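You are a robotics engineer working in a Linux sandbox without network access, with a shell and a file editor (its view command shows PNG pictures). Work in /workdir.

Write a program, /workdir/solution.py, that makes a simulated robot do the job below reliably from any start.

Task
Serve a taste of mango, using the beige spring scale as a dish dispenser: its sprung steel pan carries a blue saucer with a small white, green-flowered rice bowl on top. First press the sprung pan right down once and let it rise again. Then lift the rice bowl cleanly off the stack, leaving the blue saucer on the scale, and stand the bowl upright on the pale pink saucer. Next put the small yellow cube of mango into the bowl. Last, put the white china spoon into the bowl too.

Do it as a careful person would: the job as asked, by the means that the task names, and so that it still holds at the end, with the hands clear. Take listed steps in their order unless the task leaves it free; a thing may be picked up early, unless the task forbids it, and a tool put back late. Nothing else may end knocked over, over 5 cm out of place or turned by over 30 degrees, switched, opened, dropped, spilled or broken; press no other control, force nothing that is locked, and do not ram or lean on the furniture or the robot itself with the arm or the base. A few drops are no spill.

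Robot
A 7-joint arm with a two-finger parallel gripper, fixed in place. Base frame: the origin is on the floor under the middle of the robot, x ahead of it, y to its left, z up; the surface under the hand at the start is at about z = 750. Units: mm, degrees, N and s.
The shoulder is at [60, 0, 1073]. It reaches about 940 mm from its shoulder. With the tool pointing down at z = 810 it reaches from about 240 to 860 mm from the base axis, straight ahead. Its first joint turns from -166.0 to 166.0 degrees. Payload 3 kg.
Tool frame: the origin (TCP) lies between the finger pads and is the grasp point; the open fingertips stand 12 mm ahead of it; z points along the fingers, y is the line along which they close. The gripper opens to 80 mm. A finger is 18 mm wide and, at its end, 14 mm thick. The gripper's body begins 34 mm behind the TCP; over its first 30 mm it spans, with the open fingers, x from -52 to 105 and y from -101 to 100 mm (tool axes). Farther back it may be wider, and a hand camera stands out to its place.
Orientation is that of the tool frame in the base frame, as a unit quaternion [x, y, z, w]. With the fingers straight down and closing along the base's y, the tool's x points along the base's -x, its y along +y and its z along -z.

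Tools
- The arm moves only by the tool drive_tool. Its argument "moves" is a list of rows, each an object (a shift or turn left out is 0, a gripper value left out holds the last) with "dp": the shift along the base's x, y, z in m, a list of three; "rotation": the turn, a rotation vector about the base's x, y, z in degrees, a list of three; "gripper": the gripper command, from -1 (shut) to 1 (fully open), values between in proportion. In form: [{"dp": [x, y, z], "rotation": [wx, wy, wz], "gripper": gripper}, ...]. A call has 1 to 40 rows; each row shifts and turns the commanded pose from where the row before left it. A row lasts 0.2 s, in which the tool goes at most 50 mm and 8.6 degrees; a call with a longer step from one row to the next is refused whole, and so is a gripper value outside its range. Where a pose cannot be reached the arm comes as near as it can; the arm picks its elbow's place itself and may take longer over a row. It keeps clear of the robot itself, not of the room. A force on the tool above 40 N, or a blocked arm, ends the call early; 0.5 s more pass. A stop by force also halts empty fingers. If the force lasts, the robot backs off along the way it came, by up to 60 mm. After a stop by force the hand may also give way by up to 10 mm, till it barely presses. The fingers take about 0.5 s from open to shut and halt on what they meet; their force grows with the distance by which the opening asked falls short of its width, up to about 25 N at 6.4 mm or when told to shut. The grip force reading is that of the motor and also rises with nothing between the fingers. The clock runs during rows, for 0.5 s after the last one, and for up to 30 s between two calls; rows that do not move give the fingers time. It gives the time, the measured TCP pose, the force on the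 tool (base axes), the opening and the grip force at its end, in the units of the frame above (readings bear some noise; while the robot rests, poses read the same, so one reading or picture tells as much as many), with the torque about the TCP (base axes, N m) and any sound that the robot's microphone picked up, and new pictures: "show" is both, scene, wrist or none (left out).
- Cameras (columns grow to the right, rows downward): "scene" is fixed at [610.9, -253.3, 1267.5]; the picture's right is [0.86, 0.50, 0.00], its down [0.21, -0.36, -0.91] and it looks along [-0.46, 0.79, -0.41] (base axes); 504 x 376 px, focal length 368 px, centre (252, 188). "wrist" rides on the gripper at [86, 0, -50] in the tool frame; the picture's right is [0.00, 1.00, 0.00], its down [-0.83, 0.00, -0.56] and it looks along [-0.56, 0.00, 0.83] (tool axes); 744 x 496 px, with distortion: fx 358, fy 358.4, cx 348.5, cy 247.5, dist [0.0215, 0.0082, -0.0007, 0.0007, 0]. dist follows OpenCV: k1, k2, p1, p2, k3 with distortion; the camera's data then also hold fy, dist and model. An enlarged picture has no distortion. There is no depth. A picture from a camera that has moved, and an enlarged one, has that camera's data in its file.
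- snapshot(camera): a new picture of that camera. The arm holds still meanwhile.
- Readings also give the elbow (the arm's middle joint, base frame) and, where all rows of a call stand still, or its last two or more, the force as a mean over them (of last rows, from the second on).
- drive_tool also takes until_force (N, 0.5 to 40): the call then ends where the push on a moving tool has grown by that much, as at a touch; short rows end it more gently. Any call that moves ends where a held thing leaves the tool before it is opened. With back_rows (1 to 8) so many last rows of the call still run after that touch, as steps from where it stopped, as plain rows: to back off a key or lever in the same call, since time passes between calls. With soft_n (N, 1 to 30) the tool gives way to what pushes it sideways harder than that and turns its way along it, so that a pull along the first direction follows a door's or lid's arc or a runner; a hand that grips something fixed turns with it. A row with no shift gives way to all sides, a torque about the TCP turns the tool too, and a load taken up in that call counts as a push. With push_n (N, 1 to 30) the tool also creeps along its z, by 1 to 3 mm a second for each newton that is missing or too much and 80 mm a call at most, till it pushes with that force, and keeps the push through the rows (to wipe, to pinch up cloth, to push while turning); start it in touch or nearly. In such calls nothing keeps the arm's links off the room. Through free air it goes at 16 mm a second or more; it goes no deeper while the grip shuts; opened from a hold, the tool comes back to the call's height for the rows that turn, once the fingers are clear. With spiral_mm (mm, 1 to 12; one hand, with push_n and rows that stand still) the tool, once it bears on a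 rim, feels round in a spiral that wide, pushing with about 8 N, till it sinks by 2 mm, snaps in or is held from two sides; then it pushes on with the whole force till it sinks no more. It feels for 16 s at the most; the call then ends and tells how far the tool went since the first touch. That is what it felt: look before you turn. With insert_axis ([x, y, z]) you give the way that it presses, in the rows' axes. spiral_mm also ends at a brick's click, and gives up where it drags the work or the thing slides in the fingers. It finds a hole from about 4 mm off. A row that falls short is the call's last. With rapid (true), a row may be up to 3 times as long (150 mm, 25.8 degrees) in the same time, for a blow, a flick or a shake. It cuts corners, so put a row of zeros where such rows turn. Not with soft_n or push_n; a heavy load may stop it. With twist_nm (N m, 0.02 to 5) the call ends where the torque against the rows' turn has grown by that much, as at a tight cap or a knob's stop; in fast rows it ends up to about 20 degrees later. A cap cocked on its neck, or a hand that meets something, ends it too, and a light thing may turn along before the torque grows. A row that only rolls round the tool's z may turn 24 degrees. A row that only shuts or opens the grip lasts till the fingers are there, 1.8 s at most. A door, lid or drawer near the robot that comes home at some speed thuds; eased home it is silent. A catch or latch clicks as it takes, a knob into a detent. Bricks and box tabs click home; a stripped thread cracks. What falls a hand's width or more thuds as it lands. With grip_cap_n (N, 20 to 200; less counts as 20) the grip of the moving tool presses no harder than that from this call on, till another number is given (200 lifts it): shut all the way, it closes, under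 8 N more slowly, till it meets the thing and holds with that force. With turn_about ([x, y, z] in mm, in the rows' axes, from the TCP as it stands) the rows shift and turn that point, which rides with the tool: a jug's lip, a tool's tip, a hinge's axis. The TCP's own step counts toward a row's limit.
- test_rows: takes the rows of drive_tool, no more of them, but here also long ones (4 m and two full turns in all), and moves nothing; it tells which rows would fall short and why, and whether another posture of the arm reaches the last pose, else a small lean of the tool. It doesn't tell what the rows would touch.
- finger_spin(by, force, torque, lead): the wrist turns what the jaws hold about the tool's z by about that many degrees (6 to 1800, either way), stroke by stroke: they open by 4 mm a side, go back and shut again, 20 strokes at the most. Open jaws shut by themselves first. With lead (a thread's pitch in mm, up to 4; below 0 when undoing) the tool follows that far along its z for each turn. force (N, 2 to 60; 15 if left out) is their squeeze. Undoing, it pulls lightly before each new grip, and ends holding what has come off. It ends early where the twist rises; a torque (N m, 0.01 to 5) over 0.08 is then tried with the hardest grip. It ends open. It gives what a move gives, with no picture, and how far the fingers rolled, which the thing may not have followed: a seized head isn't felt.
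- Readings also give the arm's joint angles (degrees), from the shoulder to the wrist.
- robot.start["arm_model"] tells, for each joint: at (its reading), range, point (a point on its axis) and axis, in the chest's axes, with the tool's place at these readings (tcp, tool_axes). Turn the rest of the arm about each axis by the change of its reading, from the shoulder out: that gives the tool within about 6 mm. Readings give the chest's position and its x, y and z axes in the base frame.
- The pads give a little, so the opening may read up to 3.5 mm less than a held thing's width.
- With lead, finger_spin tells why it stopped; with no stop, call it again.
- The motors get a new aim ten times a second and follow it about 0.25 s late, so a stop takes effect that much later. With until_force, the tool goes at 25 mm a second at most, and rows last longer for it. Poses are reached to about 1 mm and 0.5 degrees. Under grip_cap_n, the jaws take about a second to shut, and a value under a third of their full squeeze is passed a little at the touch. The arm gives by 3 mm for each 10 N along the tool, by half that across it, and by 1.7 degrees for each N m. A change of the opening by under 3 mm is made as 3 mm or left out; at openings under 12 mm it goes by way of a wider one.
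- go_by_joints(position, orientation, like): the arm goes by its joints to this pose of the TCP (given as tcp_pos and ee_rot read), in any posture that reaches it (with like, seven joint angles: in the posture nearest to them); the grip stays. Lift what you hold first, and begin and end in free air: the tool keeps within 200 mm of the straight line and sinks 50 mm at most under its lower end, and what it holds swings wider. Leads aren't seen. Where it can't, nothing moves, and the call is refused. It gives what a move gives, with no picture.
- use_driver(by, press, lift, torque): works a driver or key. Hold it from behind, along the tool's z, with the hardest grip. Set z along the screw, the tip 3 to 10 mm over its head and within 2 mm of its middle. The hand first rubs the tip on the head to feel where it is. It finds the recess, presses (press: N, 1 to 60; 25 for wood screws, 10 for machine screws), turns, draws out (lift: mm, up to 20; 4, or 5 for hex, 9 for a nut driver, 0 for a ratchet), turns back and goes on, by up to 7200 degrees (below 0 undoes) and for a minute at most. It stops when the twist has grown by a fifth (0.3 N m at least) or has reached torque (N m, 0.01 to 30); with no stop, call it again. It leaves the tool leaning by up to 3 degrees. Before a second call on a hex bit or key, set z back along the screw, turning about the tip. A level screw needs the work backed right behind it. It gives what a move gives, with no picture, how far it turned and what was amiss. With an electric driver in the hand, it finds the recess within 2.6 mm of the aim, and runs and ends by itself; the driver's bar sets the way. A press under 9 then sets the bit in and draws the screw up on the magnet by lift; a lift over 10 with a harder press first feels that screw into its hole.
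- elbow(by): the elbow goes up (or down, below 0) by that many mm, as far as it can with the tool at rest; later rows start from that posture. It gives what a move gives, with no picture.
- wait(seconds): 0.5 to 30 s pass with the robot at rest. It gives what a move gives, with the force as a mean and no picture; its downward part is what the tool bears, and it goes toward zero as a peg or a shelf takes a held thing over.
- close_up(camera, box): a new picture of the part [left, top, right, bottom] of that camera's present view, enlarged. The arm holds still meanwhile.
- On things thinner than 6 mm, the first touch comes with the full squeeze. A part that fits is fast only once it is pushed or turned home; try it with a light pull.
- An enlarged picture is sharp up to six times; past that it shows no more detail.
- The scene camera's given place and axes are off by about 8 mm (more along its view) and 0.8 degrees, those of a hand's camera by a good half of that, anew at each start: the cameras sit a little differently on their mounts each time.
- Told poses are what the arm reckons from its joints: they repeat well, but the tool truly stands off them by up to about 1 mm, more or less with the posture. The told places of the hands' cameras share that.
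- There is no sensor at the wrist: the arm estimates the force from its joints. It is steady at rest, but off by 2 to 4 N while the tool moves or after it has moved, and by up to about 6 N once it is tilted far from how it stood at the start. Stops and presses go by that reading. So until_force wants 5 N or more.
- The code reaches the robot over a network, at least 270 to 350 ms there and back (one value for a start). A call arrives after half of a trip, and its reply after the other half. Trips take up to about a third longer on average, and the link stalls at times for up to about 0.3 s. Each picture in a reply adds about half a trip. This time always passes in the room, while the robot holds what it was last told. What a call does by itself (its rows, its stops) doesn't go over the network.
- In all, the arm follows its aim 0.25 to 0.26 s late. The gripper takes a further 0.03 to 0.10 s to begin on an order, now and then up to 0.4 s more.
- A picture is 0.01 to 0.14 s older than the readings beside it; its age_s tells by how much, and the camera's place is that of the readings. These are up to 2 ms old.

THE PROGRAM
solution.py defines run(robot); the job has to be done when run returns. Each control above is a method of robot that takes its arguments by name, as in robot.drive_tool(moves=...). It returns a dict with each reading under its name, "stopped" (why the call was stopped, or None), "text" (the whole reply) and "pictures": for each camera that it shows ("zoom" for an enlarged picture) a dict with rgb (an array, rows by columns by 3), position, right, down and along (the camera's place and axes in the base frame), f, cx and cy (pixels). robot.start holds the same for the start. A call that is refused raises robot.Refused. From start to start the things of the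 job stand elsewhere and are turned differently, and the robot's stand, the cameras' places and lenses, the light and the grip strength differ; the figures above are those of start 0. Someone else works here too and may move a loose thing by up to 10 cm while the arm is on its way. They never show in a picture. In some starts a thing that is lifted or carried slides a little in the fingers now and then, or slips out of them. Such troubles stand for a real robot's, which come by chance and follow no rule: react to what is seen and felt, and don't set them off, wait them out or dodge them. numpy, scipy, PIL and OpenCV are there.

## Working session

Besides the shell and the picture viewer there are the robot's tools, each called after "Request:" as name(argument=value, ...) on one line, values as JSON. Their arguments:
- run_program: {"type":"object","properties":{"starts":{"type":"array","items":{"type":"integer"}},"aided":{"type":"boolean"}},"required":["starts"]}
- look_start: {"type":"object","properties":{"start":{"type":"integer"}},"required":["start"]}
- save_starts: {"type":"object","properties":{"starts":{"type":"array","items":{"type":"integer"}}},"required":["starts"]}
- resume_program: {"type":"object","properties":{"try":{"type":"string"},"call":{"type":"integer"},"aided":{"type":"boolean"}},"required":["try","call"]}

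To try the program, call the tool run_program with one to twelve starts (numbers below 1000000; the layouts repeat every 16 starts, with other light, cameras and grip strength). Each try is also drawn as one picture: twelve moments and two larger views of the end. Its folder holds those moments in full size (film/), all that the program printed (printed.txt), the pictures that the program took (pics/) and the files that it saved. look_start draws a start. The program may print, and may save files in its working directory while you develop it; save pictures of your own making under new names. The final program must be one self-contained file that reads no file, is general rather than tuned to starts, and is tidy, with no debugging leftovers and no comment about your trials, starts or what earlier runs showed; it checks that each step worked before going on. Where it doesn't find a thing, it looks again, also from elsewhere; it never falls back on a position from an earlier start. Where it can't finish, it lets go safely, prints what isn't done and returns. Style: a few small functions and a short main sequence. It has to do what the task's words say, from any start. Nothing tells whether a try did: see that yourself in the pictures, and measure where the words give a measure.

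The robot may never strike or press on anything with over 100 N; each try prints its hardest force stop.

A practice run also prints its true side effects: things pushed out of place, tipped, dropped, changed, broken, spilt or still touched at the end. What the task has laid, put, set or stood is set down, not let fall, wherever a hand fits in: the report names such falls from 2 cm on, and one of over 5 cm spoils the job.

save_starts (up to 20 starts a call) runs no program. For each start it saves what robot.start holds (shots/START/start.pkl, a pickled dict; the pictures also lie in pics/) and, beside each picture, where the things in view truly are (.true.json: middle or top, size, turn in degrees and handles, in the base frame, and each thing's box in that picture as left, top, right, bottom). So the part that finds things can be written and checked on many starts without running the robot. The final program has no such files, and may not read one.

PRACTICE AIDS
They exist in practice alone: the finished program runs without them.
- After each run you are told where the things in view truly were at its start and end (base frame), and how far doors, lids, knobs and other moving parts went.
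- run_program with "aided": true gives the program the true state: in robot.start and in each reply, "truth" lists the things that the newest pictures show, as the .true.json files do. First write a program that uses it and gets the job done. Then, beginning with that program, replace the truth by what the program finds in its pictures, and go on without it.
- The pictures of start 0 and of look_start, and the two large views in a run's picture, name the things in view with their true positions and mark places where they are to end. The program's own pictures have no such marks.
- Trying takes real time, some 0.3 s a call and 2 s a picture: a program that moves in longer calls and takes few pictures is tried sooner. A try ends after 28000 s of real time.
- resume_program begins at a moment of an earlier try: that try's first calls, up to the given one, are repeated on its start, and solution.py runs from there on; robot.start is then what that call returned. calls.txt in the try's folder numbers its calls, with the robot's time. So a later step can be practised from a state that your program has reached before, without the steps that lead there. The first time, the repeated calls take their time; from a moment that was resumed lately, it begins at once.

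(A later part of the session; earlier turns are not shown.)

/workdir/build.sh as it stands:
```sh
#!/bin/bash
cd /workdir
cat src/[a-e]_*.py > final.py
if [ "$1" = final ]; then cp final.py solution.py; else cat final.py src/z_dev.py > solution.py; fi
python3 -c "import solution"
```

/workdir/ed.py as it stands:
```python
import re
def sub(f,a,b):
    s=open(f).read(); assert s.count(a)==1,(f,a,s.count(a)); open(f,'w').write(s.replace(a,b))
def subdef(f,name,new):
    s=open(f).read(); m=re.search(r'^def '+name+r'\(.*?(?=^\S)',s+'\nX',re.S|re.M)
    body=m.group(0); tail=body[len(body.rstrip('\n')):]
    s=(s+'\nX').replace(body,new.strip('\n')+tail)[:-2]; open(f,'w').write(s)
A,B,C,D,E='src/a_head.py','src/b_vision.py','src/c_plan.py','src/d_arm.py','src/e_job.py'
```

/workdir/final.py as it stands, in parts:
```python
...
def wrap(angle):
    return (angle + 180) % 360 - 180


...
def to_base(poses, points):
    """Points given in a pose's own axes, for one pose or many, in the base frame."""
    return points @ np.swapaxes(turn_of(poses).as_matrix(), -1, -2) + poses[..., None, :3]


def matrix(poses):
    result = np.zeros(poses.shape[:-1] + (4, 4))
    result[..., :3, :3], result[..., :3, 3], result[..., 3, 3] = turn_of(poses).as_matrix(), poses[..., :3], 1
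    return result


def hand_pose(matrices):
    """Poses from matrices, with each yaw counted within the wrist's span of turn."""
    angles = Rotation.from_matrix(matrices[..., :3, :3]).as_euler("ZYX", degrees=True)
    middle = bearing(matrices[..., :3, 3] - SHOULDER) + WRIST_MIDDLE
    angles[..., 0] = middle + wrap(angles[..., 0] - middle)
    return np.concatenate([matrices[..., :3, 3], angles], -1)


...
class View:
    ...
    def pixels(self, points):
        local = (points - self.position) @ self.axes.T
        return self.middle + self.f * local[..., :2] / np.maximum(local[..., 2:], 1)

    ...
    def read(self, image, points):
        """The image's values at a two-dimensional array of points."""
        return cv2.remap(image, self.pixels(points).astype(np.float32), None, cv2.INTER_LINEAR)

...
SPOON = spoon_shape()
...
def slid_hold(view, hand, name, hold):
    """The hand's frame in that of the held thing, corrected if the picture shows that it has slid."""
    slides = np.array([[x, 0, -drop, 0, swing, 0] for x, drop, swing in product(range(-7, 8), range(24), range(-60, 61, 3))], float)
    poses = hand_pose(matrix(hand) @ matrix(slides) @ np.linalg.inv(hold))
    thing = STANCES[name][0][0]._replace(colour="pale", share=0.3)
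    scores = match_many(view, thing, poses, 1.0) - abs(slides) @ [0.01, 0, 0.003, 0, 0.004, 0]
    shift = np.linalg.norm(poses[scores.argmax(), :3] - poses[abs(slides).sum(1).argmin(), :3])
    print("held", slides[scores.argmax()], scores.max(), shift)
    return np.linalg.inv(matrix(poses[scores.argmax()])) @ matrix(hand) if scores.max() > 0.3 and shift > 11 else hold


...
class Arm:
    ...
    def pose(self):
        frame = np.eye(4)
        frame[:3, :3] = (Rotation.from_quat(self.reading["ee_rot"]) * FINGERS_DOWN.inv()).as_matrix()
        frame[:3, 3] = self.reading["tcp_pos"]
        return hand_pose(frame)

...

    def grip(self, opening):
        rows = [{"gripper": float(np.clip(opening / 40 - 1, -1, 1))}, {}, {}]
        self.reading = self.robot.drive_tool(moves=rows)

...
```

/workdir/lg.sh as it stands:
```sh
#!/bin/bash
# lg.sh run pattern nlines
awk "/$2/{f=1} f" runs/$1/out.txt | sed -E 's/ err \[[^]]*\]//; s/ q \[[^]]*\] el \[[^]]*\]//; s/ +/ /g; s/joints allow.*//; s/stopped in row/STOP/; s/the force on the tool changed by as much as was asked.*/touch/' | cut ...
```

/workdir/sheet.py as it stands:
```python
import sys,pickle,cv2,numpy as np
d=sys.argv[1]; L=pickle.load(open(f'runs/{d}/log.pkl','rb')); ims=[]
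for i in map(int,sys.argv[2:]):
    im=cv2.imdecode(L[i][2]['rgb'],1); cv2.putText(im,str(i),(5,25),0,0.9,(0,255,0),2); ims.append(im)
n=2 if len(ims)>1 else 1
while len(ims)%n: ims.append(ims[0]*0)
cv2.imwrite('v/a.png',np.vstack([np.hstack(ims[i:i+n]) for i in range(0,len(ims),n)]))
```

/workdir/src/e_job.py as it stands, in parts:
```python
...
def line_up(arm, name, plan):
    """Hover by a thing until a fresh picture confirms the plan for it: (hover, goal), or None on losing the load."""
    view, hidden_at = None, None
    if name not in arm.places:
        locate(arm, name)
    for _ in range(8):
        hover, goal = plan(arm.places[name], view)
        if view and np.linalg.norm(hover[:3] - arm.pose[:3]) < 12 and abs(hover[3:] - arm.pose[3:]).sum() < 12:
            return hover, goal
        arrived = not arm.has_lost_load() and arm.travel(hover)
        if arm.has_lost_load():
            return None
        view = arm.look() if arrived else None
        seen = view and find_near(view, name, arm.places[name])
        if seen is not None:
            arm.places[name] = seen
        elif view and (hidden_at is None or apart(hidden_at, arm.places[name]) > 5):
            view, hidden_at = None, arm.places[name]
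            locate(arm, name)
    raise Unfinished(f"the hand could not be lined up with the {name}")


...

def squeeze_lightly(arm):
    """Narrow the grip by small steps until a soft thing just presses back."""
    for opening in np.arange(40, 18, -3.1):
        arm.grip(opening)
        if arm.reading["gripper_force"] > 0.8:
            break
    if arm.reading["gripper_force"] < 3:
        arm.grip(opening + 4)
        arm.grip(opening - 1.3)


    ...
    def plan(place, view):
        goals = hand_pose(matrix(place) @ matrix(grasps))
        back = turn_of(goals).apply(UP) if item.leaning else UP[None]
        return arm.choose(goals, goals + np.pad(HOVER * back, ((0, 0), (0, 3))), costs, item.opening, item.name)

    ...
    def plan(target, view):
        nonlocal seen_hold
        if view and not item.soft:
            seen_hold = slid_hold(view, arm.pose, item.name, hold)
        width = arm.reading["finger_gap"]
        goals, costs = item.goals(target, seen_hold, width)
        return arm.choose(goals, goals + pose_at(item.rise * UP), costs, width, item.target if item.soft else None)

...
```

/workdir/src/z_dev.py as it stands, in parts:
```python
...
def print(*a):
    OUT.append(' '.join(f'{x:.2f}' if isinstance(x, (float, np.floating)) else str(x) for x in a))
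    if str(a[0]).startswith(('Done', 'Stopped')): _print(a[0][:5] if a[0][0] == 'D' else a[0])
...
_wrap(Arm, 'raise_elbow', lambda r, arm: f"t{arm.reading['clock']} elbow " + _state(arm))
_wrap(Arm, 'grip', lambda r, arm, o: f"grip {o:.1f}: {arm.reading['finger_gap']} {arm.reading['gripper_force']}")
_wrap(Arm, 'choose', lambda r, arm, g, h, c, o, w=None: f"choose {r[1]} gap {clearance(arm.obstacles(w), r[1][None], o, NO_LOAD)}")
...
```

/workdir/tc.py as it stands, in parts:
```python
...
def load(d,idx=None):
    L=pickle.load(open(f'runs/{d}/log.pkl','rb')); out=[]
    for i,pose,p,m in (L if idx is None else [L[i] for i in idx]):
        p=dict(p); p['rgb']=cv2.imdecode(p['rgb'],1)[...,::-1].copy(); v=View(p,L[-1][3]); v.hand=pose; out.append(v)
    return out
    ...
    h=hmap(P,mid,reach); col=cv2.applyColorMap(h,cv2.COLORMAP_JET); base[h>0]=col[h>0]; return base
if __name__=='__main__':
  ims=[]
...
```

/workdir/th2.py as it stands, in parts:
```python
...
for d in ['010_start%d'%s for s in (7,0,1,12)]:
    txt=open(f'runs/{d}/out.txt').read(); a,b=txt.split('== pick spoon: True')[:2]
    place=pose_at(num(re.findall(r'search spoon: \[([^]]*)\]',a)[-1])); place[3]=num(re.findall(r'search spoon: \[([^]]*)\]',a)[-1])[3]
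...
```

```bash
cd /workdir && ./lg.sh 015_start43 "is_served bowl" 42 170; grep "STOP\|passed its" runs/015_start43/calls.txt | head; for d in runs/01[245]_*; do echo $d $(grep -m1 "^grip 0.0" $d/out.txt) "|" $(awk '/is_served bowl: True/{f=1} /pick mango/{f=0} f' $d/out.txt | grep "^grip" | tail -4 | sed 's/grip //' | tr '\n' ';') $(grep -B1 "pick mango: True" $d/out.txt | grep -o "gap [0-9.]* [0-9.]*"); done; python3 sheet.py 015_start43 16 17
```

```text
== is_served bowl: True
t120.5 go(1) [ 314.6 362.5 1190. 23. 10. 0. ] F [0.1, -1.8, 1.1] gap 24.9 0.2 
look #10
 search stack 30: [426.7 565.9 750. 0. ] 0.56; [407.2 552.4 750. 0. ] 0.13
grip 48.0: 47.9 0.1
choose [122.8 552.4 772. 103.1 0. 0. ] gap [54.7]
t127.1 go(1) [122.8 552.4 847. 103.1 0. 0. ] F [-0.1, -0.3, -0.6] gap 47.9 0.0 
look #11
 search mango0 130: [121.2 552.9 750. 12.1] 0.67; [210. 667.3 750. 164.4] 0.21
 search mango1 130: [121.1 551.2 750. 12.1] 0.61; [203.2 658.3 750. 74.6] 0.17
 search mango2 130: [123.4 548.1 750. 12.9] 0.65; [214.9 639.3 750. 77.9] 0.17
choose [121.2 552.9 772. 192.1 0. 0. ] gap [45.7]
t132.9 go(1) [121.2 552.9 847. 192.1 0. 0. ] F [-0.2, -0.7, 0.3] gap 47.9 0.1 
look #12
 search mango0 130: [121. 552.9 750. 12.5] 0.67
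 search mango1 130: [124.8 551.5 750. 100.7] 0.30
 search mango2 130: [124.5 552.6 750. 101.6] 0.60
choose [121. 552.9 772. 192.5 0. 0. ] gap [45.6]
t135.6 go(1) [121. 552.9 847. 192.5 0. 0. ] F [-0.7, -0.4, -0.4] gap 47.9 0.1 
t139.7 go(1) [121. 552.9 772. 192.5 0. 0. ] F [-0.5, -0.6, -0.5] gap 47.9 0.1 
grip 40.0: 39.9 0.1
grip 36.9: 37.0 0.0
grip 33.8: 33.9 0.0
grip 30.7: 30.9 0.1
grip 27.6: 28.0 0.4
grip 24.5: 24.4 0.0
grip 21.4: 21.6 0.5
grip 18.3: 19.7 10.0
t154.7 go(1) [121. 552.9 847. 192.5 0. 0. ] F [-0.7, -0.2, 0.3] gap 19.7 10.3 
== pick mango: True
choose [555.3 237.8 779.7 192. 0. 0. ] gap [39.8]
t163.3 go(8) [555.3 237.8 843.7 192. 0. 0. ] F [-1.1, -1.0, 0.0] gap 19.7 10.3 
look #13
 search bowl 130: [555.1 238.3 754. 0. ] 0.48; [567.9 335.8 754. 0. ] 0.15
 search bowl 130: [551.4 234.1 750. 0. ] 0.22; [543. 355.6 750. 0. ] 0.14
choose [555.4 238.4 779.7 192. 0. 0. ] gap [39.8]
t166.3 go(1) [555.4 238.4 843.7 192. 0. 0. ] F [-0.2, -0.3, 0.7] gap 19.7 10.5 
t169.2 go(1) [555.4 238.4 793.7 192. 0. 0. ] F [0.0, 0.3, 1.0] gap 19.7 10.4 
t171.5 go(1) [555.4 238.4 779.7 192. 0. 0. ] F [-0.3, -1.0, -0.3] gap 19.7 10.0 
grip 24.7: 24.6 0.0
t175.6 go(1) [555.2 237.9 855.8 192. 0.1 -0.2] F [-0.5, 0.3, 0.4] gap 24.6 0.0 
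== put mango: True
runs/012_start12 grip 0.0: 0.0 17.5 | 33.8: 33.4 0.0;30.7: 30.4 0.1;27.6: 27.9 0.8;24.5: 26.2 5.4; gap 26.2 5.4
runs/012_start14 grip 0.0: 0.0 27.2 | 30.7: 30.4 0.1;27.6: 28.0 1.5;31.6: 32.0 0.0;26.3: 26.8 3.0; gap 26.8 2.7
runs/012_start2 grip 0.0: 0.0 15.4 | 30.7: 30.1 0.1;27.6: 27.9 2.1;31.6: 31.9 0.0;26.3: 27.6 2.8; gap 27.6 3.2
runs/012_start3 grip 0.0: 0.0 17.2 | 33.8: 33.3 0.1;30.7: 31.4 2.0;34.7: 34.3 0.0;29.4: 31.0 3.5; gap 31.0 3.1
runs/014_start32 grip 0.0: 0.0 13.2 | 30.7: 30.6 0.1;27.6: 28.1 0.9;31.6: 32.0 0.0;26.3: 27.5 2.3; gap 27.2 2.4
runs/014_start33 grip 0.0: 0.0 22.4 | 40.0: 39.6 0.1;36.9: 36.6 0.0;33.8: 33.7 0.0;30.7: 31.6 3.1; gap 31.5 2.9
runs/014_start36 grip 0.0: 0.0 33.8 | 30.7: 30.4 0.1;27.6: 27.9 2.0;31.6: 32.0 0.0;26.3: 26.7 3.4; gap 26.7 3.6
runs/014_start37 grip 0.0: 0.0 19.7 | 33.8: 33.8 0.2;30.7: 31.0 0.1;27.6: 28.1 0.7;24.5: 25.9 7.7; gap 25.9 7.4
runs/014_start38 grip 0.0: 0.0 21.2 | 33.8: 33.9 0.1;30.7: 30.8 0.0;27.6: 28.0 0.0;24.5: 25.9 8.2; gap 25.9 8.3
runs/014_start39 grip 0.0: 0.0 30.2 | 30.7: 30.3 0.1;27.6: 27.9 2.5;31.6: 32.0 0.1;26.3: 26.9 3.1; gap 26.9 3.2
runs/015_start40 grip 0.0: 0.0 30.3 | 40.0: 40.2 0.1;36.9: 37.2 0.0;33.8: 34.2 0.0;30.7: 30.0 5.9; gap 30.0 5.7
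runs/015_start41 grip 0.0: 0.0 32.8 | 30.7: 30.6 0.2;27.6: 28.1 2.2;31.6: 32.0 0.0;26.3: 26.6 3.9; gap 26.6 3.0
runs/015_start42 grip 0.0: 0.0 20.2 | 33.8: 33.6 0.1;30.7: 30.7 0.2;27.6: 28.2 0.8;24.5: 25.9 8.3; gap 25.9 8.3
runs/015_start43 grip 0.0: 0.0 32.4 | 27.6: 28.0 0.4;24.5: 24.4 0.0;21.4: 21.6 0.5;18.3: 19.7 10.0; gap 19.7 10.3
runs/015_start45 grip 0.0: 0.0 33.7 | 30.7: 30.4 0.0;27.6: 27.8 2.4;31.6: 31.9 0.1;26.3: 27.0 4.1; gap 27.0 3.9
runs/015_start47 grip 0.0: 0.0 19.7 | 33.8: 33.9 0.1;30.7: 31.9 2.0;34.7: 34.8 0.0;29.4: 30.6 4.8; gap 30.6 4.0
```

View /workdir/v/a.png

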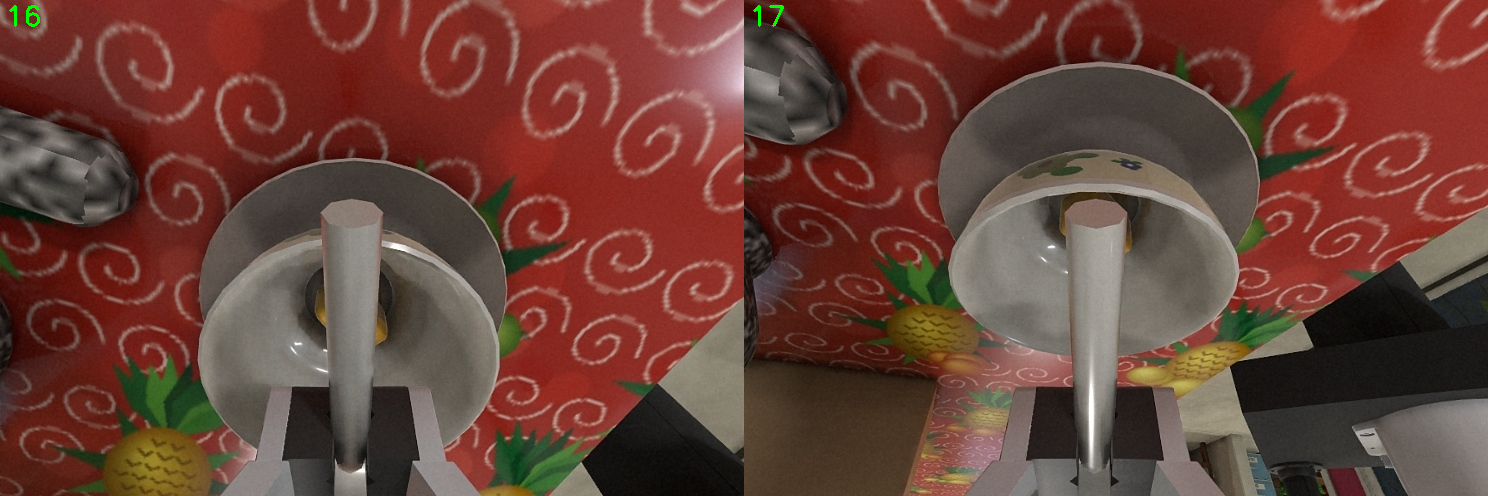

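```bash
cd /workdir && cat > th3.py <<'E'
import sys,re,glob
from tc import *
def cases(pat):
    for f in sorted(glob.glob(f'runs/{pat}/out.txt')):
        d=f.split('/')[1]; L=open(f).read().split('\n'); sp=None; hand=None; look=None; on=False
        num=lambda s: np.array([float(x) for x in re.findall(r'-?\d+\.?\d*',s)])
        for i,l in enumerate(L):
            if l.startswith('look #'): look=int(l[6:])
            if l.startswith('  search spoon 130') and not on: sp=np.r_[num(l.split('[')[1].split(']')[0]),0,0]
            if l.startswith('grip 0.0') and sp is not None and ' go(' in L[i-1]:
                hand=num(L[i-1].split('[')[1].split(']')[0]); hand[:3]+=num(L[i-1].split('[')[2].split(']')[0])
            if l.startswith('== pick spoon: True'): on=True
            if l.startswith('== put spoon') or l.startswith('Stopped'): on=False
            if on and l.startswith('held'): yield d,look,np.linalg.inv(matrix(sp))@matrix(hand),l
if __name__=='__main__':
    ims=[]
    for d,look,hold,l in cases('01[245]_*'):
        h=hand_pose(hold); toward=abs(wrap(h[3]))<90; print(d,look,toward,h,l)
        if toward and len(ims)<8 and not (d.endswith('43') and look>17):
            v=load(d,[look])[0]; im=v.rgb[...,::-1].astype(np.uint8).copy()
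            for p in v.pixels(to_base(hand_pose(matrix(v.hand)@np.linalg.inv(hold)),SPOON.outline)): cv2.circle(im,tuple(np.round(p).astype(int)),1,(0,255,0),-1)
            im=im[100:,200:540].copy(); cv2.putText(im,d[9:]+'/'+str(look),(5,25),0,0.7,(0,255,0),2); ims.append(im)
    while len(ims)%4: ims.append(ims[0]*0)
    cv2.imwrite('v/a.png',np.vstack([np.hstack(ims[i:i+4]) for i in range(0,len(ims),4)]))
E
python3 th3.py
```

```text
012_start12 20 False [-42.6   0.7  17.8 180.  -10.  -10. ] held [-1.  0. -1.  0.  0.  0.] 0.39 1.41
012_start14 15 False [ -43.4   -0.2   14.4 -180.    10.     0. ] held [ 0.  0.  0.  0. -6.  0.] 0.47 4.80
012_start2 17 False [-42.4   0.6  14.3 180.   10.    0. ] held [  0.   0.   0.   0. -12.   0.] 0.46 9.35
012_start2 18 False [-42.4   0.6  14.3 180.   10.    0. ] held [ 1.  0.  0.  0. -6.  0.] 0.48 5.28
012_start2 19 False [-42.4   0.6  14.3 180.   10.    0. ] held [ 0.  0.  0.  0. -6.  0.] 0.48 4.68
012_start3 23 False [ -43.    -0.3   15.2 -180.   -20.     0. ] held [ 1.  0.  0.  0. -9.  0.] 0.51 7.27
014_start32 22 False [-43.5   1.1  12.3 180.    0.    0. ] held [ 2.  0.  0.  0. -6.  0.] 0.38 5.72
014_start33 15 False [-42.6   0.2  14.8 180.   10.    0. ] held [ 0.  0. -3.  0. -9.  0.] 0.52 9.74
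014_start33 16 False [-42.6   0.2  14.8 180.   10.    0. ] held [ 0.  0. -4.  0.  0.  0.] 0.54 4.00
014_start36 15 True [-41.9   0.6  12.5 360.    0.    0. ] held [ 6.  0.  0.  0. -3.  0.] 0.56 6.97
014_start37 15 False [-42.8   1.   16.1 180.   30.   -0. ] held [-1.  0. -1.  0. -9.  0.] 0.69 7.10
014_start38 15 False [ -44.1   -0.1   13.9 -180.    10.     0. ] held [ 1.  0.  0.  0. -3.  0.] 0.42 3.03
014_start39 17 False [ -43.5   -0.3   14.3 -180.    10.     0. ] held [1. 0. 0. 0. 3. 0.] 0.77 2.14
015_start40 15 False [ -44.6   -0.1   14.7 -180.    10.     0. ] held [-2.  0.  0.  0.  3.  0.] 0.68 3.81
015_start41 15 True [-42.9   1.   13.2 360.    0.    0. ] held [6. 0. 0. 0. 0. 0.] 0.11 6.00
015_start42 15 False [-43.5   0.6  13.8 180.   10.    0. ] held [  0.   0.  -2.   0. -12.   0.] 0.55 11.32
015_start42 16 False [-43.5   0.6  13.8 180.   10.    0. ] held [  0.   0.  -2.   0. -12.   0.] 0.59 11.32
015_start43 16 True [-42.2  -0.3  14.9   0.  -10.    0. ] held [  2.   0. -13.   0.  24.   0.] 0.37 28.90
015_start43 17 True [-42.2  -0.3  14.9   0.  -10.    0. ] held [ 0.  0. -2.  0.  9.  0.] 0.30 8.77
015_start43 18 True [-42.2  -0.3  14.9   0.  -10.    0. ] held [  1.   0. -13.   0.  24.   0.] 0.31 29.27
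015_start43 19 True [-42.2  -0.3  14.9   0.  -10.    0. ] held [ 2.  0. -3.  0.  9.  0.] 0.34 9.05
015_start43 20 True [-42.2  -0.3  14.9   0.  -10.    0. ] held [  3.   0. -13.   0.  24.   0.] 0.43 28.55
015_start43 21 True [-42.2  -0.3  14.9   0.  -10.    0. ] held [ 0.  0. -1.  0. -3.  0.] 0.26 1.54
015_start43 22 True [-42.2  -0.3  14.9   0.  -10.    0. ] held [  4.   0. -14.   0.  24.   0.] 0.41 29.20
015_start45 15 True [-43.3  -0.1  14.5   0.  -10.    0. ] held [  0.   0. -11.   0.  27.   0.] 0.27 30.54
015_start47 15 True [-43.3  -1.   14.4   0.  -10.    0. ] held [  0.   0. -12.   0.  30.   0.] 0.21 33.47
```

View /workdir/v/a.png

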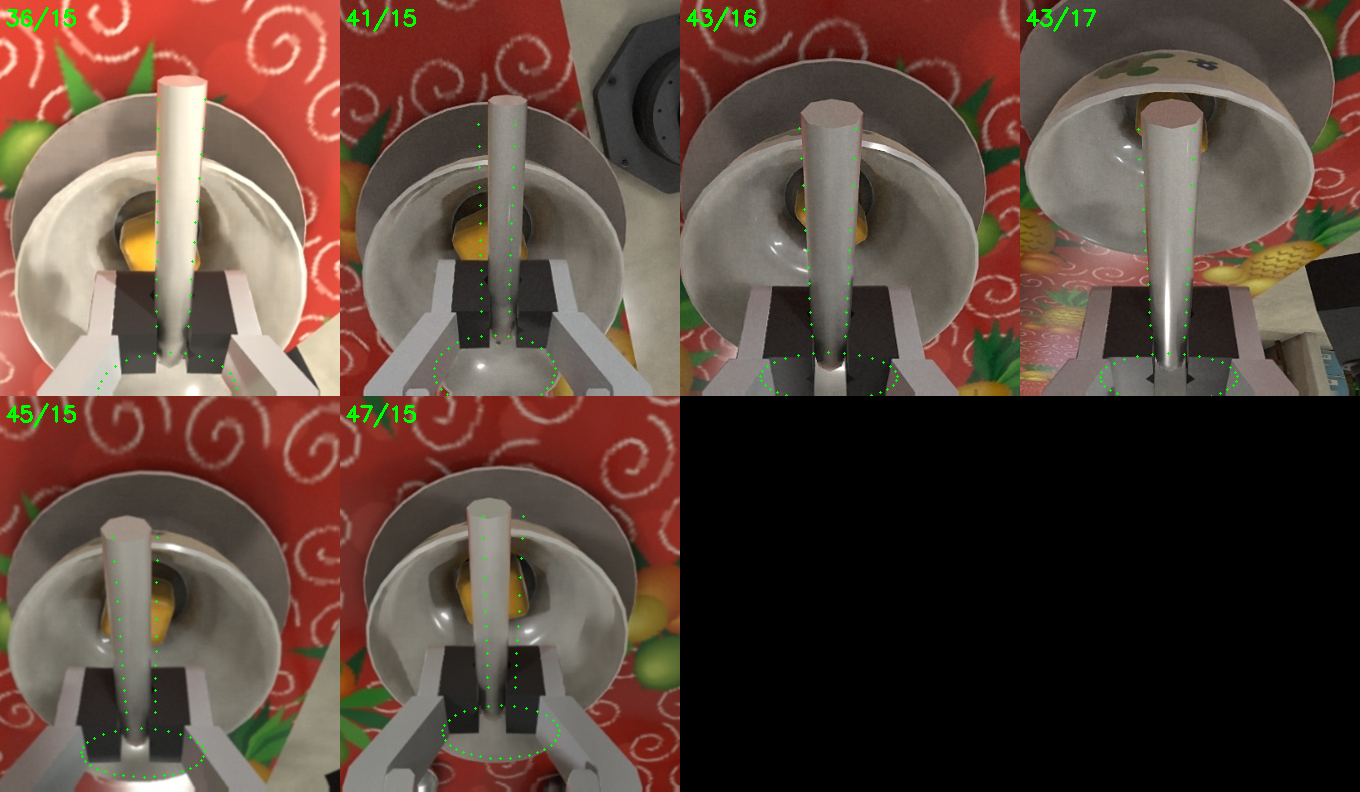

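```bash
cd /workdir && cat > e4.py <<'E'
from ed import *
sub(B,'''has slid."""
''','''has slid."""
    if np.linalg.inv(hold)[0, 3] > 20:  # the fingers hide it from the camera
        return hold
''')
sub(E,'''    for _ in range(8):
        hover, goal = plan(arm.places[name], view)
        if view and np.linalg.norm(hover[:3] - arm.pose[:3]) < 12 and abs(hover[3:] - arm.pose[3:]).sum() < 12:
''','''    for near in range(6, 66, 6):
        hover, goal = plan(arm.places[name], view)
        if view and np.linalg.norm(hover[:3] - arm.pose[:3]) < near and abs(hover[3:] - arm.pose[3:]).sum() < near:
''')
subdef(E,'squeeze_lightly','''
def squeeze_lightly(arm):
    """Narrow the grip finely until a soft thing just presses back; the jaws need a run-up for so small a step."""
    for opening in np.arange(33.5, 21, -0.8):
        arm.grip(opening + 5, opening)
        if arm.reading["gripper_force"] > 2.2:
            return
''')
sub(D,'''    def grip(self, opening):
        rows = [{"gripper": float(np.clip(opening / 40 - 1, -1, 1))}, {}, {}]
''','''    def grip(self, *openings):
        rows = [row for opening in openings for row in ({"gripper": float(np.clip(opening / 40 - 1, -1, 1))}, {}, {})]
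''')
sub('src/z_dev.py','''lambda r, arm, o: f"grip {o:.1f}:''','''lambda r, arm, *o: f"grip {o[-1]:.1f}:''')
E
python3 e4.py && ./build.sh; for d in runs/01[245]_*; do echo $d; grep -B4 "put spoon: True" $d/out.txt | grep " go(" | head -2 | sed -E 's/ q \[[^]]*\] el \[[^]]*\]//; s/ +/ /g; s/.*err/  err/' | cut -c1-110; done; tail -12 runs/015_start42/calls.txt | cut -c1-300
```

```text
runs/012_start12
  err [ 0.6 -0.1 0.4] F [-0.6, -0.2, 1.1] gap 7.1 23.0 
  err [-0.1 0.3 5.3] F [-0.2, -0.7, 2.4] gap 7.1 23.4 stopped in row 9: the force on the tool changed by as mu
runs/012_start14
  err [-0.3 -0.2 -0.1] F [-0.3, 0.7, 0.6] gap 7.2 35.7 
  err [ 0.5 -0.4 5.5] F [0.6, 1.5, 1.6] gap 7.2 35.9 stopped in row 9: the force on the tool changed by as muc
runs/012_start2
  err [0. 0.2 0.7] F [2.0, 0.6, -0.6] gap 7.4 19.9 
  err [0.5 0.4 3.1] F [1.8, 1.0, -0.2] gap 7.4 19.9 stopped in row 9: the force on the tool changed by as much
runs/012_start3
  err [ 0.9 0.4 -0.1] F [1.2, 1.6, 0.1] gap 7.3 20.9 
  err [-0.1 0.1 8.8] F [0.1, 0.9, -1.5] gap 7.3 21.0 stopped in row 7: the force on the tool changed by as muc
runs/014_start32
  err [-368.5 444.1 55.2] F [-1.1, -0.2, 1.2] gap 0.0 14.9 stopped in row 5: the held thing left the tool; the
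  err [-0.3 -0.1 0. ] F [-0.8, 0.0, 0.1] gap 12.1 0.1 
runs/014_start33
  err [-0.1 -0.7 -0.3] F [0.3, -4.7, -2.4] gap 7.1 28.9 
  err [ 0.6 -0.6 14.8] F [-0.9, -4.1, -0.9] gap 7.1 29.0 stopped in row 5: the force on the tool changed by as
runs/014_start36
  err [ 0.1 -0.4 -0. ] F [-1.1, 0.7, 1.4] gap 7.1 44.0 
  err [0.3 0. 3.2] F [-0.8, 0.1, 3.1] gap 7.1 43.7 stopped in row 9: the force on the tool changed by as much 
runs/014_start37
  err [-0.4 -0.1 -0.2] F [0.2, -1.4, -0.5] gap 7.2 39.7 
  err [ 1.3 0.2 10.1] F [0.1, -1.9, 0.7] gap 7.2 39.1 stopped in row 7: the force on the tool changed by as mu
runs/014_start38
  err [-0.3 -0. 0. ] F [-2.7, -1.7, 1.9] gap 7.3 28.4 
  err [ 1.2 -0.4 3.4] F [0.4, 0.5, 0.8] gap 7.3 29.1 stopped in row 9: the force on the tool changed by as muc
runs/014_start39
  err [0.4 0.1 0.1] F [-1.8, -1.1, 0.3] gap 7.1 38.9 
  err [ 0.7 -0.3 3.1] F [-2.3, -1.1, 1.6] gap 7.1 38.9 stopped in row 9: the force on the tool changed by as m
runs/015_start40
  err [-0.3 -0.2 0.2] F [1.7, -1.1, -1.0] gap 7.0 40.4 
  err [-0.1 0. 3.2] F [2.5, -1.1, 1.6] gap 7.0 40.3 stopped in row 9: the force on the tool changed by as much
runs/015_start41
  err [-0. -0.5 -1. ] F [2.1, 0.5, 0.6] gap 7.2 42.0 
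  err [-0.3 1.2 2.9] F [0.2, 0.8, 2.5] gap 7.2 41.8 stopped in row 9: the force on the tool changed by as much
runs/015_start42
  err [ 0.7 -0.1 0. ] F [0.4, 0.9, -0.1] gap 7.0 26.7 
  err [0.3 0.1 2.7] F [1.0, 1.1, 1.6] gap 7.0 27.2 stopped in row 9: the force on the tool changed by as much 
runs/015_start43
runs/015_start45
  err [-0.8 -0.3 0.1] F [-0.3, 2.1, 0.6] gap 7.0 44.2 
  err [ 0.9 -0.3 2.5] F [0.3, 0.6, 0.5] gap 7.0 44.2 stopped in row 9: the force on the tool changed by as muc
runs/015_start47
  err [-0. -0.6 0.6] F [-0.5, -2.0, -0.1] gap 7.3 25.2 
  err [0.6 0.6 1.1] F [-0.4, -0.5, 2.8] gap 7.3 25.6 
88 192.8 s drive_tool
89 193.1 s snapshot
90 195.2 s test_rows
91 196.3 s drive_tool
92 198.6 s drive_tool
93 201.4 s drive_tool
94 203.1 s drive_tool
95 205.5 s drive_tool
96 205.9 s test_rows
97 206.9 s drive_tool
98 207.3 s snapshot
99 212.8 s drive_tool
```

Request:
run_program(starts=[59,48,50,51,60,62])

```text
start 59: the program ran to its end; ended at 237 s after 101 calls; force stops 0; side effects: none; picture: runs/016_start59/film.png
truly, at the start (base frame, mm): spring scale pan middle [424.0, 566.0, 951.0], slid to 2.2 (shut 0.0, open 22.0); green-flowered rice bowl middle [424.0, 566.0, 979.0], turned -135.0 degrees; melamine saucer middle [554.0, 238.0, 761.0], turned -44.0 degrees; mango piece middle [121.0, 554.0, 762.0], turned 13.0 degrees; china spoon middle [215.0, 461.0, 757.0], turned 161.0 degrees; melamine saucer middle [424.0, 566.0, 958.0], turned -135.0 degrees
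truly, at the end (base frame, mm): spring scale pan middle [424.0, 566.0, 952.0], slid to 0.6 (shut 0.0, open 22.0); green-flowered rice bowl middle [552.0, 237.0, 782.0], turned -132.0 degrees; melamine saucer middle [555.0, 238.0, 761.0], turned -44.0 degrees; china spoon middle [568.0, 227.0, 803.0], turned 158.0 degrees; melamine saucer middle [424.0, 566.0, 960.0], turned -135.0 degrees; spring scale needle middle [376.0, 608.0, 857.0], turned to 10.0 degrees (shut 0.0, open 360.0); spring scale middle [424.0, 566.0, 833.0], turned -135.0 degrees
truly, parts that move: spring scale pan slides from 0 (shut) to 22 (open) mm: 2.2 at the start, 0.6 to 22 on the way, 0.6 at the end; spring scale needle turns from 0 (shut) to 360 (open) degrees: 35.2 at the start, 10 to 35.2 on the way, 10 at the end; salad spinner crank turns from 0 (shut) to 360 (open) degrees: 0 at the start, 0 to 0 on the way, 0 at the end
Done:

start 48: the program ran to its end; ended at 278 s after 123 calls; force stops 0; side effects: mango piece1 broken; picture: runs/016_start48/film.png
truly, at the start (base frame, mm): spring scale pan middle [354.0, 636.0, 951.0], slid to 2.2 (shut 0.0, open 22.0); green-flowered rice bowl middle [354.0, 636.0, 979.0], turned -135.0 degrees; melamine saucer middle [379.0, 283.0, 761.0], turned 93.0 degrees; mango piece middle [199.0, 541.0, 762.0], turned -156.0 degrees; china spoon middle [11.0, 733.0, 757.0], turned -138.0 degrees; melamine saucer middle [354.0, 636.0, 958.0], turned -135.0 degrees
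truly, at the end (base frame, mm): spring scale pan middle [354.0, 636.0, 952.0], slid to 0.6 (shut 0.0, open 22.0); green-flowered rice bowl middle [378.0, 283.0, 782.0], turned -135.0 degrees; melamine saucer middle [379.0, 283.0, 761.0], turned 93.0 degrees; mango piece middle [383.0, 285.0, 770.0], turned -156.0 degrees; china spoon middle [393.0, 293.0, 802.0], turned -144.0 degrees; melamine saucer middle [354.0, 637.0, 960.0], turned -135.0 degrees; spring scale middle [354.0, 636.0, 833.0], turned -135.0 degrees
truly, parts that move: spring scale pan slides from 0 (shut) to 22 (open) mm: 2.2 at the start, 0.6 to 22 on the way, 0.6 at the end; spring scale needle turns from 0 (shut) to 360 (open) degrees: 35.2 at the start, 35.2 to 35.2 on the way, 35.2 at the end; salad spinner crank turns from 0 (shut) to 360 (open) degrees: 0 at the start, 0 to 0 on the way, 0 at the end
Done:
pick mango no

start 50: the program ran to its end; ended at 282 s after 127 calls; force stops 0; side effects: mango piece1 broken; picture: runs/016_start50/film.png
truly, at the start (base frame, mm): spring scale pan middle [318.0, 601.0, 951.0], slid to 2.2 (shut 0.0, open 22.0); green-flowered rice bowl middle [318.0, 601.0, 979.0], turned -135.0 degrees; melamine saucer middle [252.0, 309.0, 761.0], turned 69.0 degrees; mango piece middle [172.0, 651.0, 762.0], turned 54.0 degrees; china spoon middle [28.0, 529.0, 757.0], turned -9.0 degrees; melamine saucer middle [318.0, 601.0, 958.0], turned -135.0 degrees
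truly, at the end (base frame, mm): spring scale pan middle [318.0, 601.0, 952.0], slid to 0.6 (shut 0.0, open 22.0); green-flowered rice bowl middle [252.0, 310.0, 782.0], turned -134.0 degrees; melamine saucer middle [252.0, 309.0, 761.0], turned 69.0 degrees; mango piece middle [256.0, 313.0, 770.0], turned 23.0 degrees; china spoon middle [231.0, 308.0, 802.0], turned -20.0 degrees; melamine saucer middle [318.0, 601.0, 960.0], turned -135.0 degrees; spring scale needle middle [270.0, 644.0, 857.0], turned to 10.0 degrees (shut 0.0, open 360.0); spring scale middle [318.0, 601.0, 833.0], turned -135.0 degrees
truly, parts that move: spring scale pan slides from 0 (shut) to 22 (open) mm: 2.2 at the start, 0.6 to 22 on the way, 0.6 at the end; spring scale needle turns from 0 (shut) to 360 (open) degrees: 35.2 at the start, 10 to 356.4 on the way, 10 at the end; salad spinner crank turns from 0 (shut) to 360 (open) degrees: 0 at the start, 0 to 0 on the way, 0 at the end; salad spinner lid turns from 0 (shut) to 100 (open) degrees: -0 at the start, -0 to -0 on the way, -0 at the end
Done:
pick mango no

start 51: the program ran to its end; ended at 222 s after 96 calls; force stops 0; side effects: none; picture: runs/016_start51/film.png
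truly, at the start (base frame, mm): spring scale pan middle [424.0, 636.0, 951.0], slid to 2.2 (shut 0.0, open 22.0); green-flowered rice bowl middle [424.0, 636.0, 979.0], turned -135.0 degrees; melamine saucer middle [436.0, 330.0, 761.0], turned -112.0 degrees; mango piece middle [244.0, 675.0, 762.0], turned 85.0 degrees; china spoon middle [193.0, 528.0, 757.0], turned -174.0 degrees; melamine saucer middle [424.0, 636.0, 958.0], turned -135.0 degrees
truly, at the end (base frame, mm): spring scale pan middle [424.0, 636.0, 952.0], slid to 0.6 (shut 0.0, open 22.0); green-flowered rice bowl middle [436.0, 330.0, 782.0], turned -129.0 degrees; melamine saucer middle [436.0, 330.0, 761.0], turned -112.0 degrees; mango piece middle [438.0, 331.0, 770.0], turned 90.0 degrees; china spoon middle [454.0, 327.0, 802.0], turned -177.0 degrees; melamine saucer middle [424.0, 637.0, 960.0], turned -135.0 degrees
truly, parts that move: spring scale pan slides from 0 (shut) to 22 (open) mm: 2.2 at the start, 0.6 to 22 on the way, 0.6 at the end; spring scale needle turns from 0 (shut) to 360 (open) degrees: 35.2 at the start, 35.2 to 35.2 on the way, 35.2 at the end; salad spinner crank turns from 0 (shut) to 360 (open) degrees: 0 at the start, 0 to 0 on the way, 0 at the end
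Done:

start 60: the program ran to its end; ended at 263 s after 111 calls; force stops 0; side effects: none; picture: runs/016_start60/film.png
truly, at the start (base frame, mm): spring scale pan middle [389.0, 601.0, 951.0], slid to 2.2 (shut 0.0, open 22.0); green-flowered rice bowl middle [389.0, 601.0, 979.0], turned -135.0 degrees; melamine saucer middle [478.0, 216.0, 761.0], turned -106.0 degrees; mango piece middle [301.0, 658.0, 762.0], turned 146.0 degrees; china spoon middle [179.0, 771.0, 757.0], turned -65.0 degrees; melamine saucer middle [389.0, 601.0, 958.0], turned -135.0 degrees; spring scale needle middle [335.0, 637.0, 853.0], turned to 35.2 degrees (shut 0.0, open 360.0)
truly, at the end (base frame, mm): spring scale pan middle [389.0, 601.0, 952.0], slid to 0.6 (shut 0.0, open 22.0); green-flowered rice bowl middle [479.0, 215.0, 782.0], turned -136.0 degrees; melamine saucer middle [478.0, 217.0, 761.0], turned -106.0 degrees; mango piece middle [479.0, 215.0, 770.0], turned 168.0 degrees; china spoon middle [475.0, 233.0, 803.0], turned -74.0 degrees; melamine saucer middle [389.0, 601.0, 960.0], turned -135.0 degrees; spring scale needle middle [341.0, 644.0, 857.0], turned to 10.0 degrees (shut 0.0, open 360.0); spring scale middle [389.0, 601.0, 833.0], turned -135.0 degrees
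truly, parts that move: spring scale pan slides from 0 (shut) to 22 (open) mm: 2.2 at the start, 0.6 to 22 on the way, 0.6 at the end; spring scale needle turns from 0 (shut) to 360 (open) degrees: 35.2 at the start, 10 to 356.4 on the way, 10 at the end; salad spinner crank turns from 0 (shut) to 360 (open) degrees: 0 at the start, 0 to 0 on the way, 0 at the end
Done:
locate bowl

start 62: the program ran to its end; ended at 229 s after 101 calls; force stops 0; side effects: none; picture: runs/016_start62/film.png
truly, at the start (base frame, mm): spring scale pan middle [424.0, 636.0, 951.0], slid to 2.2 (shut 0.0, open 22.0); green-flowered rice bowl middle [424.0, 636.0, 979.0], turned -135.0 degrees; melamine saucer middle [518.0, 230.0, 761.0], turned 99.0 degrees; mango piece middle [515.0, 434.0, 762.0], turned 37.0 degrees; china spoon middle [182.0, 634.0, 757.0], turned -3.0 degrees; melamine saucer middle [424.0, 636.0, 958.0], turned -135.0 degrees
truly, at the end (base frame, mm): spring scale pan middle [424.0, 637.0, 952.0], slid to 0.6 (shut 0.0, open 22.0); green-flowered rice bowl middle [518.0, 230.0, 782.0], turned -134.0 degrees; melamine saucer middle [518.0, 230.0, 761.0], turned 99.0 degrees; mango piece middle [519.0, 230.0, 770.0], turned 37.0 degrees; china spoon middle [501.0, 233.0, 803.0], turned 3.0 degrees; melamine saucer middle [424.0, 637.0, 960.0], turned -135.0 degrees
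truly, parts that move: spring scale pan slides from 0 (shut) to 22 (open) mm: 2.2 at the start, 0.6 to 22 on the way, 0.6 at the end; spring scale needle turns from 0 (shut) to 360 (open) degrees: 35.2 at the start, 35.2 to 35.2 on the way, 35.2 at the end; salad spinner crank turns from 0 (shut) to 360 (open) degrees: 0 at the start, 0 to 0 on the way, 0 at the end
Done:
```

```bash
cd /workdir && for d in runs/016_*; do echo $d $(grep -m1 "^grip 0.0" $d/out.txt); awk '/is_served bowl: True/{f=1} /pick mango: True/{f=0} f' $d/out.txt | grep -E "^grip|pick" | sed 's/grip //' | tr '\n' ';'; grep -B1 "pick mango: True" $d/out.txt | grep -o "gap [0-9.]* [0-9.]*"; done
```

```text
runs/016_start48 grip 0.0: 0.0 19.9
48.0: 48.6 0.0;33.5: 33.5 0.1;32.7: 32.5 0.2;31.9: 31.5 0.0;31.1: 31.5 0.1;30.3: 30.4 0.0;29.5: 29.4 0.0;28.7: 28.6 0.1;27.9: 27.8 1.2;27.1: 27.6 1.7;26.3: 22.9 17.6;48.0: 47.6 0.0;== pick mango: False;48.0: 47.6 0.0;33.5: 33.8 0.0;32.7: 32.8 0.0;31.9: 31.7 0.1;31.1: 30.7 0.0;30.3: 30.7 0.1;29.5: 29.6 0.2;28.7: 28.6 0.0;27.9: 27.8 0.0;27.1: 26.8 0.1;26.3: 26.8 0.1;25.5: 25.7 0.1;24.7: 25.2 1.5;23.9: 21.3 20.0;gap 21.3 19.6
runs/016_start50 grip 0.0: 0.0 21.3
48.0: 48.5 0.0;33.5: 33.6 0.1;32.7: 32.4 0.0;31.9: 31.5 0.0;31.1: 31.5 0.1;30.3: 30.6 0.0;29.5: 29.4 0.0;28.7: 28.5 0.5;27.9: 28.1 1.2;27.1: 27.6 1.7;26.3: 21.9 14.7;48.0: 47.6 0.1;== pick mango: False;48.0: 47.6 0.1;33.5: 33.6 0.1;32.7: 32.7 0.1;31.9: 31.5 0.1;31.1: 30.6 0.1;30.3: 30.6 0.1;29.5: 29.7 0.0;28.7: 28.5 0.1;27.9: 27.6 0.0;27.1: 26.7 0.0;26.3: 26.7 0.0;25.5: 25.5 0.0;24.7: 24.6 0.0;23.9: 23.7 0.5;23.1: 23.5 2.0;22.3: 23.0 1.7;21.5: 22.5 4.2;gap 22.5 4.1
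runs/016_start51 grip 0.0: 0.0 24.2
48.0: 47.7 0.0;33.5: 33.6 0.0;32.7: 32.7 0.0;31.9: 31.9 0.3;31.1: 31.5 1.4;30.3: 31.2 2.1;29.5: 30.6 4.9;gap 30.6 4.8
runs/016_start59 grip 0.0: 0.0 32.1
48.0: 47.8 0.0;33.5: 33.8 0.1;32.7: 32.9 0.1;31.9: 32.0 0.1;31.1: 30.8 0.0;30.3: 29.9 0.0;29.5: 29.9 0.0;28.7: 29.0 0.1;27.9: 28.1 0.2;27.1: 27.4 2.3;gap 27.4 1.6
runs/016_start60 grip 0.0: 0.0 29.4
48.0: 47.6 0.1;33.5: 33.6 0.1;32.7: 32.5 0.0;31.9: 31.5 0.0;31.1: 31.5 0.1;30.3: 30.4 0.1;29.5: 29.4 0.0;28.7: 28.3 0.1;27.9: 28.0 1.9;27.1: 27.6 3.2;gap 27.3 1.8
runs/016_start62 grip 0.0: 0.0 22.6
48.0: 48.3 0.0;33.5: 33.3 0.1;32.7: 32.3 0.2;31.9: 31.4 0.0;31.1: 31.4 0.1;30.3: 30.4 0.0;29.5: 29.4 0.1;28.7: 28.5 0.0;27.9: 27.8 0.8;27.1: 27.5 1.9;26.3: 27.2 1.9;25.5: 26.6 4.6;gap 26.6 3.8
```

```bash
cd /workdir && grep -n "" runs/016_start48/calls.txt | sed -n 48,75p | cut -d: -f2 | tr '\n' ';'; grep -n -B3 "^grip 33.5" runs/016_start48/out.txt | cut -c1-100 | head -4
cat > solution.py <<'E'
import numpy as np
def g(o): return {"gripper": o/40-1}
def run(robot):
    t=robot.start['clock']
    def call(tag, rows):
        nonlocal t
        r=robot.drive_tool(moves=rows); s=f"{tag}:{r['finger_gap']}/{r['gripper_force']}({r['clock']-t:.1f})"; t=r['clock']; return s
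    print(robot.start['tcp_pos'], robot.start['finger_gap'])
    for o in (27.1,26.7,26.3,25.9,25.5,25.0):
        out=[]
        for k in range(4):
            call('o',[g(36),{},{}])
            out.append(call(o,[g(o)])+' '+call('',[{}]))
        print(' | '.join(out))
E
```

```text
48 123.7 s snapshot;49 126.0 s drive_tool;50 126.7 s test_rows;51 131.3 s drive_tool;52 131.7 s snapshot;53 133.9 s test_rows;54 135.0 s drive_tool;55 139.1 s drive_tool;56 141.3 s drive_tool;57 143.4 s drive_tool;58 145.7 s drive_tool;59 148.2 s drive_tool;60 150.4 s drive_tool;61 152.7 s drive_tool;62 154.8 s drive_tool;63 156.9 s drive_tool;64 159.3 s drive_tool;65 161.4 s drive_tool;66 164.2 s drive_tool;67 166.1 s drive_tool;68 167.2 s drive_tool;69 168.7 s drive_tool;70 169.3 s test_rows;71 170.5 s drive_tool;72 170.9 s snapshot;73 173.3 s test_rows;74 174.4 s drive_tool;75 178.5 s drive_tool;107-choose [197.1 539.2 772.   23.7   0.    0. ] gap [32.9]
108-t135.0 go(1) [197.1 539.2 847.   23.7   0.    0. ] err [0.3 0.3 0.2] F [0.3, -0.7, -1.1] gap 48.
109-t139.1 go(1) [197.1 539.2 772.   23.7   0.    0. ] err [-0.1  0.6  0.5] F [0.4, -2.1, 3.6] gap 4
110:grip 33.5: 33.5 0.1
```

Request:
resume_program(try="016_start48", call=55)

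```text
start 48: the program ran to its end; ended at 245 s after 72 calls; force stops 0; side effects: mango piece1 is still touched; picture: runs/017_start48/film.png
truly, at the start (base frame, mm): spring scale pan middle [354.0, 636.0, 951.0], slid to 2.2 (shut 0.0, open 22.0); green-flowered rice bowl middle [354.0, 636.0, 979.0], turned -135.0 degrees; melamine saucer middle [379.0, 283.0, 761.0], turned 93.0 degrees; mango piece middle [199.0, 541.0, 762.0], turned -156.0 degrees; china spoon middle [11.0, 733.0, 757.0], turned -138.0 degrees; melamine saucer middle [354.0, 636.0, 958.0], turned -135.0 degrees
truly, at the end (base frame, mm): spring scale pan middle [354.0, 636.0, 952.0], slid to 0.6 (shut 0.0, open 22.0); green-flowered rice bowl middle [378.0, 283.0, 782.0], turned -135.0 degrees; melamine saucer middle [379.0, 283.0, 761.0], turned 93.0 degrees; mango piece middle [199.0, 541.0, 762.0], turned -156.0 degrees; melamine saucer middle [354.0, 637.0, 960.0], turned -135.0 degrees; spring scale middle [354.0, 636.0, 833.0], turned -135.0 degrees; stone mortar middle [566.0, 523.0, 798.0], turned -135.0 degrees
truly, parts that move: spring scale pan slides from 0 (shut) to 22 (open) mm: 2.2 at the start, 0.6 to 22 on the way, 0.6 at the end; salad spinner crank turns from 0 (shut) to 360 (open) degrees: 0 at the start, 0 to 0 on the way, 0 at the end
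[196.9, 539.7, 772.3] 48.6
27.1:26.5/5.2(1.3) :26.5/5.2(1.1) | 27.1:27.6/2.2(1.1) :27.3/2.4(1.1) | 27.1:26.5/5.1(1.4) :26.5/4.9(1.1) | 27.1:27.8/3.1(1.2) :27.8/2.9(1.1)
26.7:27.3/1.7(1.3) :27.3/1.1(1.1) | 26.7:27.3/2.0(1.3) :27.3/2.6(1.1) | 26.7:27.0/2.3(1.3) :27.0/2.2(1.0) | 26.7:26.8/0.1(1.8) :26.8/0.1(1.1)
26.3:26.8/0.0(1.3) :26.8/0.1(1.1) | 26.3:26.8/0.1(1.5) :26.8/0.1(1.1) | 26.3:26.8/0.1(1.3) :26.8/0.0(1.1) | 26.3:26.8/0.1(1.3) :26.8/0.1(1.1)
25.9:25.7/0.0(1.2) :25.7/0.1(1.1) | 25.9:25.7/0.0(1.3) :25.7/0.0(1.0) | 25.9:25.7/0.1(1.3) :25.7/0.1(1.1) | 25.9:25.7/0.1(1.1) :25.7/0.1(1.1)
25.5:25.7/0.1(1.3) :25.7/0.1(1.1) | 25.5:25.7/0.2(1.3) :25.7/0.2(1.1) | 25.5:25.7/0.1(1.3) :25.7/0.0(1.0) | 25.5:25.7/0.1(1.2) :25.7/0.1(1.1)
25.0:25.2/1.4(1.3) :25.2/1.8(1.0) | 25.0:25.5/0.2(5.9) :25.5/0.6(1.1) | 25.0:25.5/0.0(5.8) :25.5/0.0(1.1) | 25.0:25.5/0.0(1.1) :25.5/0.0(1.1)
```

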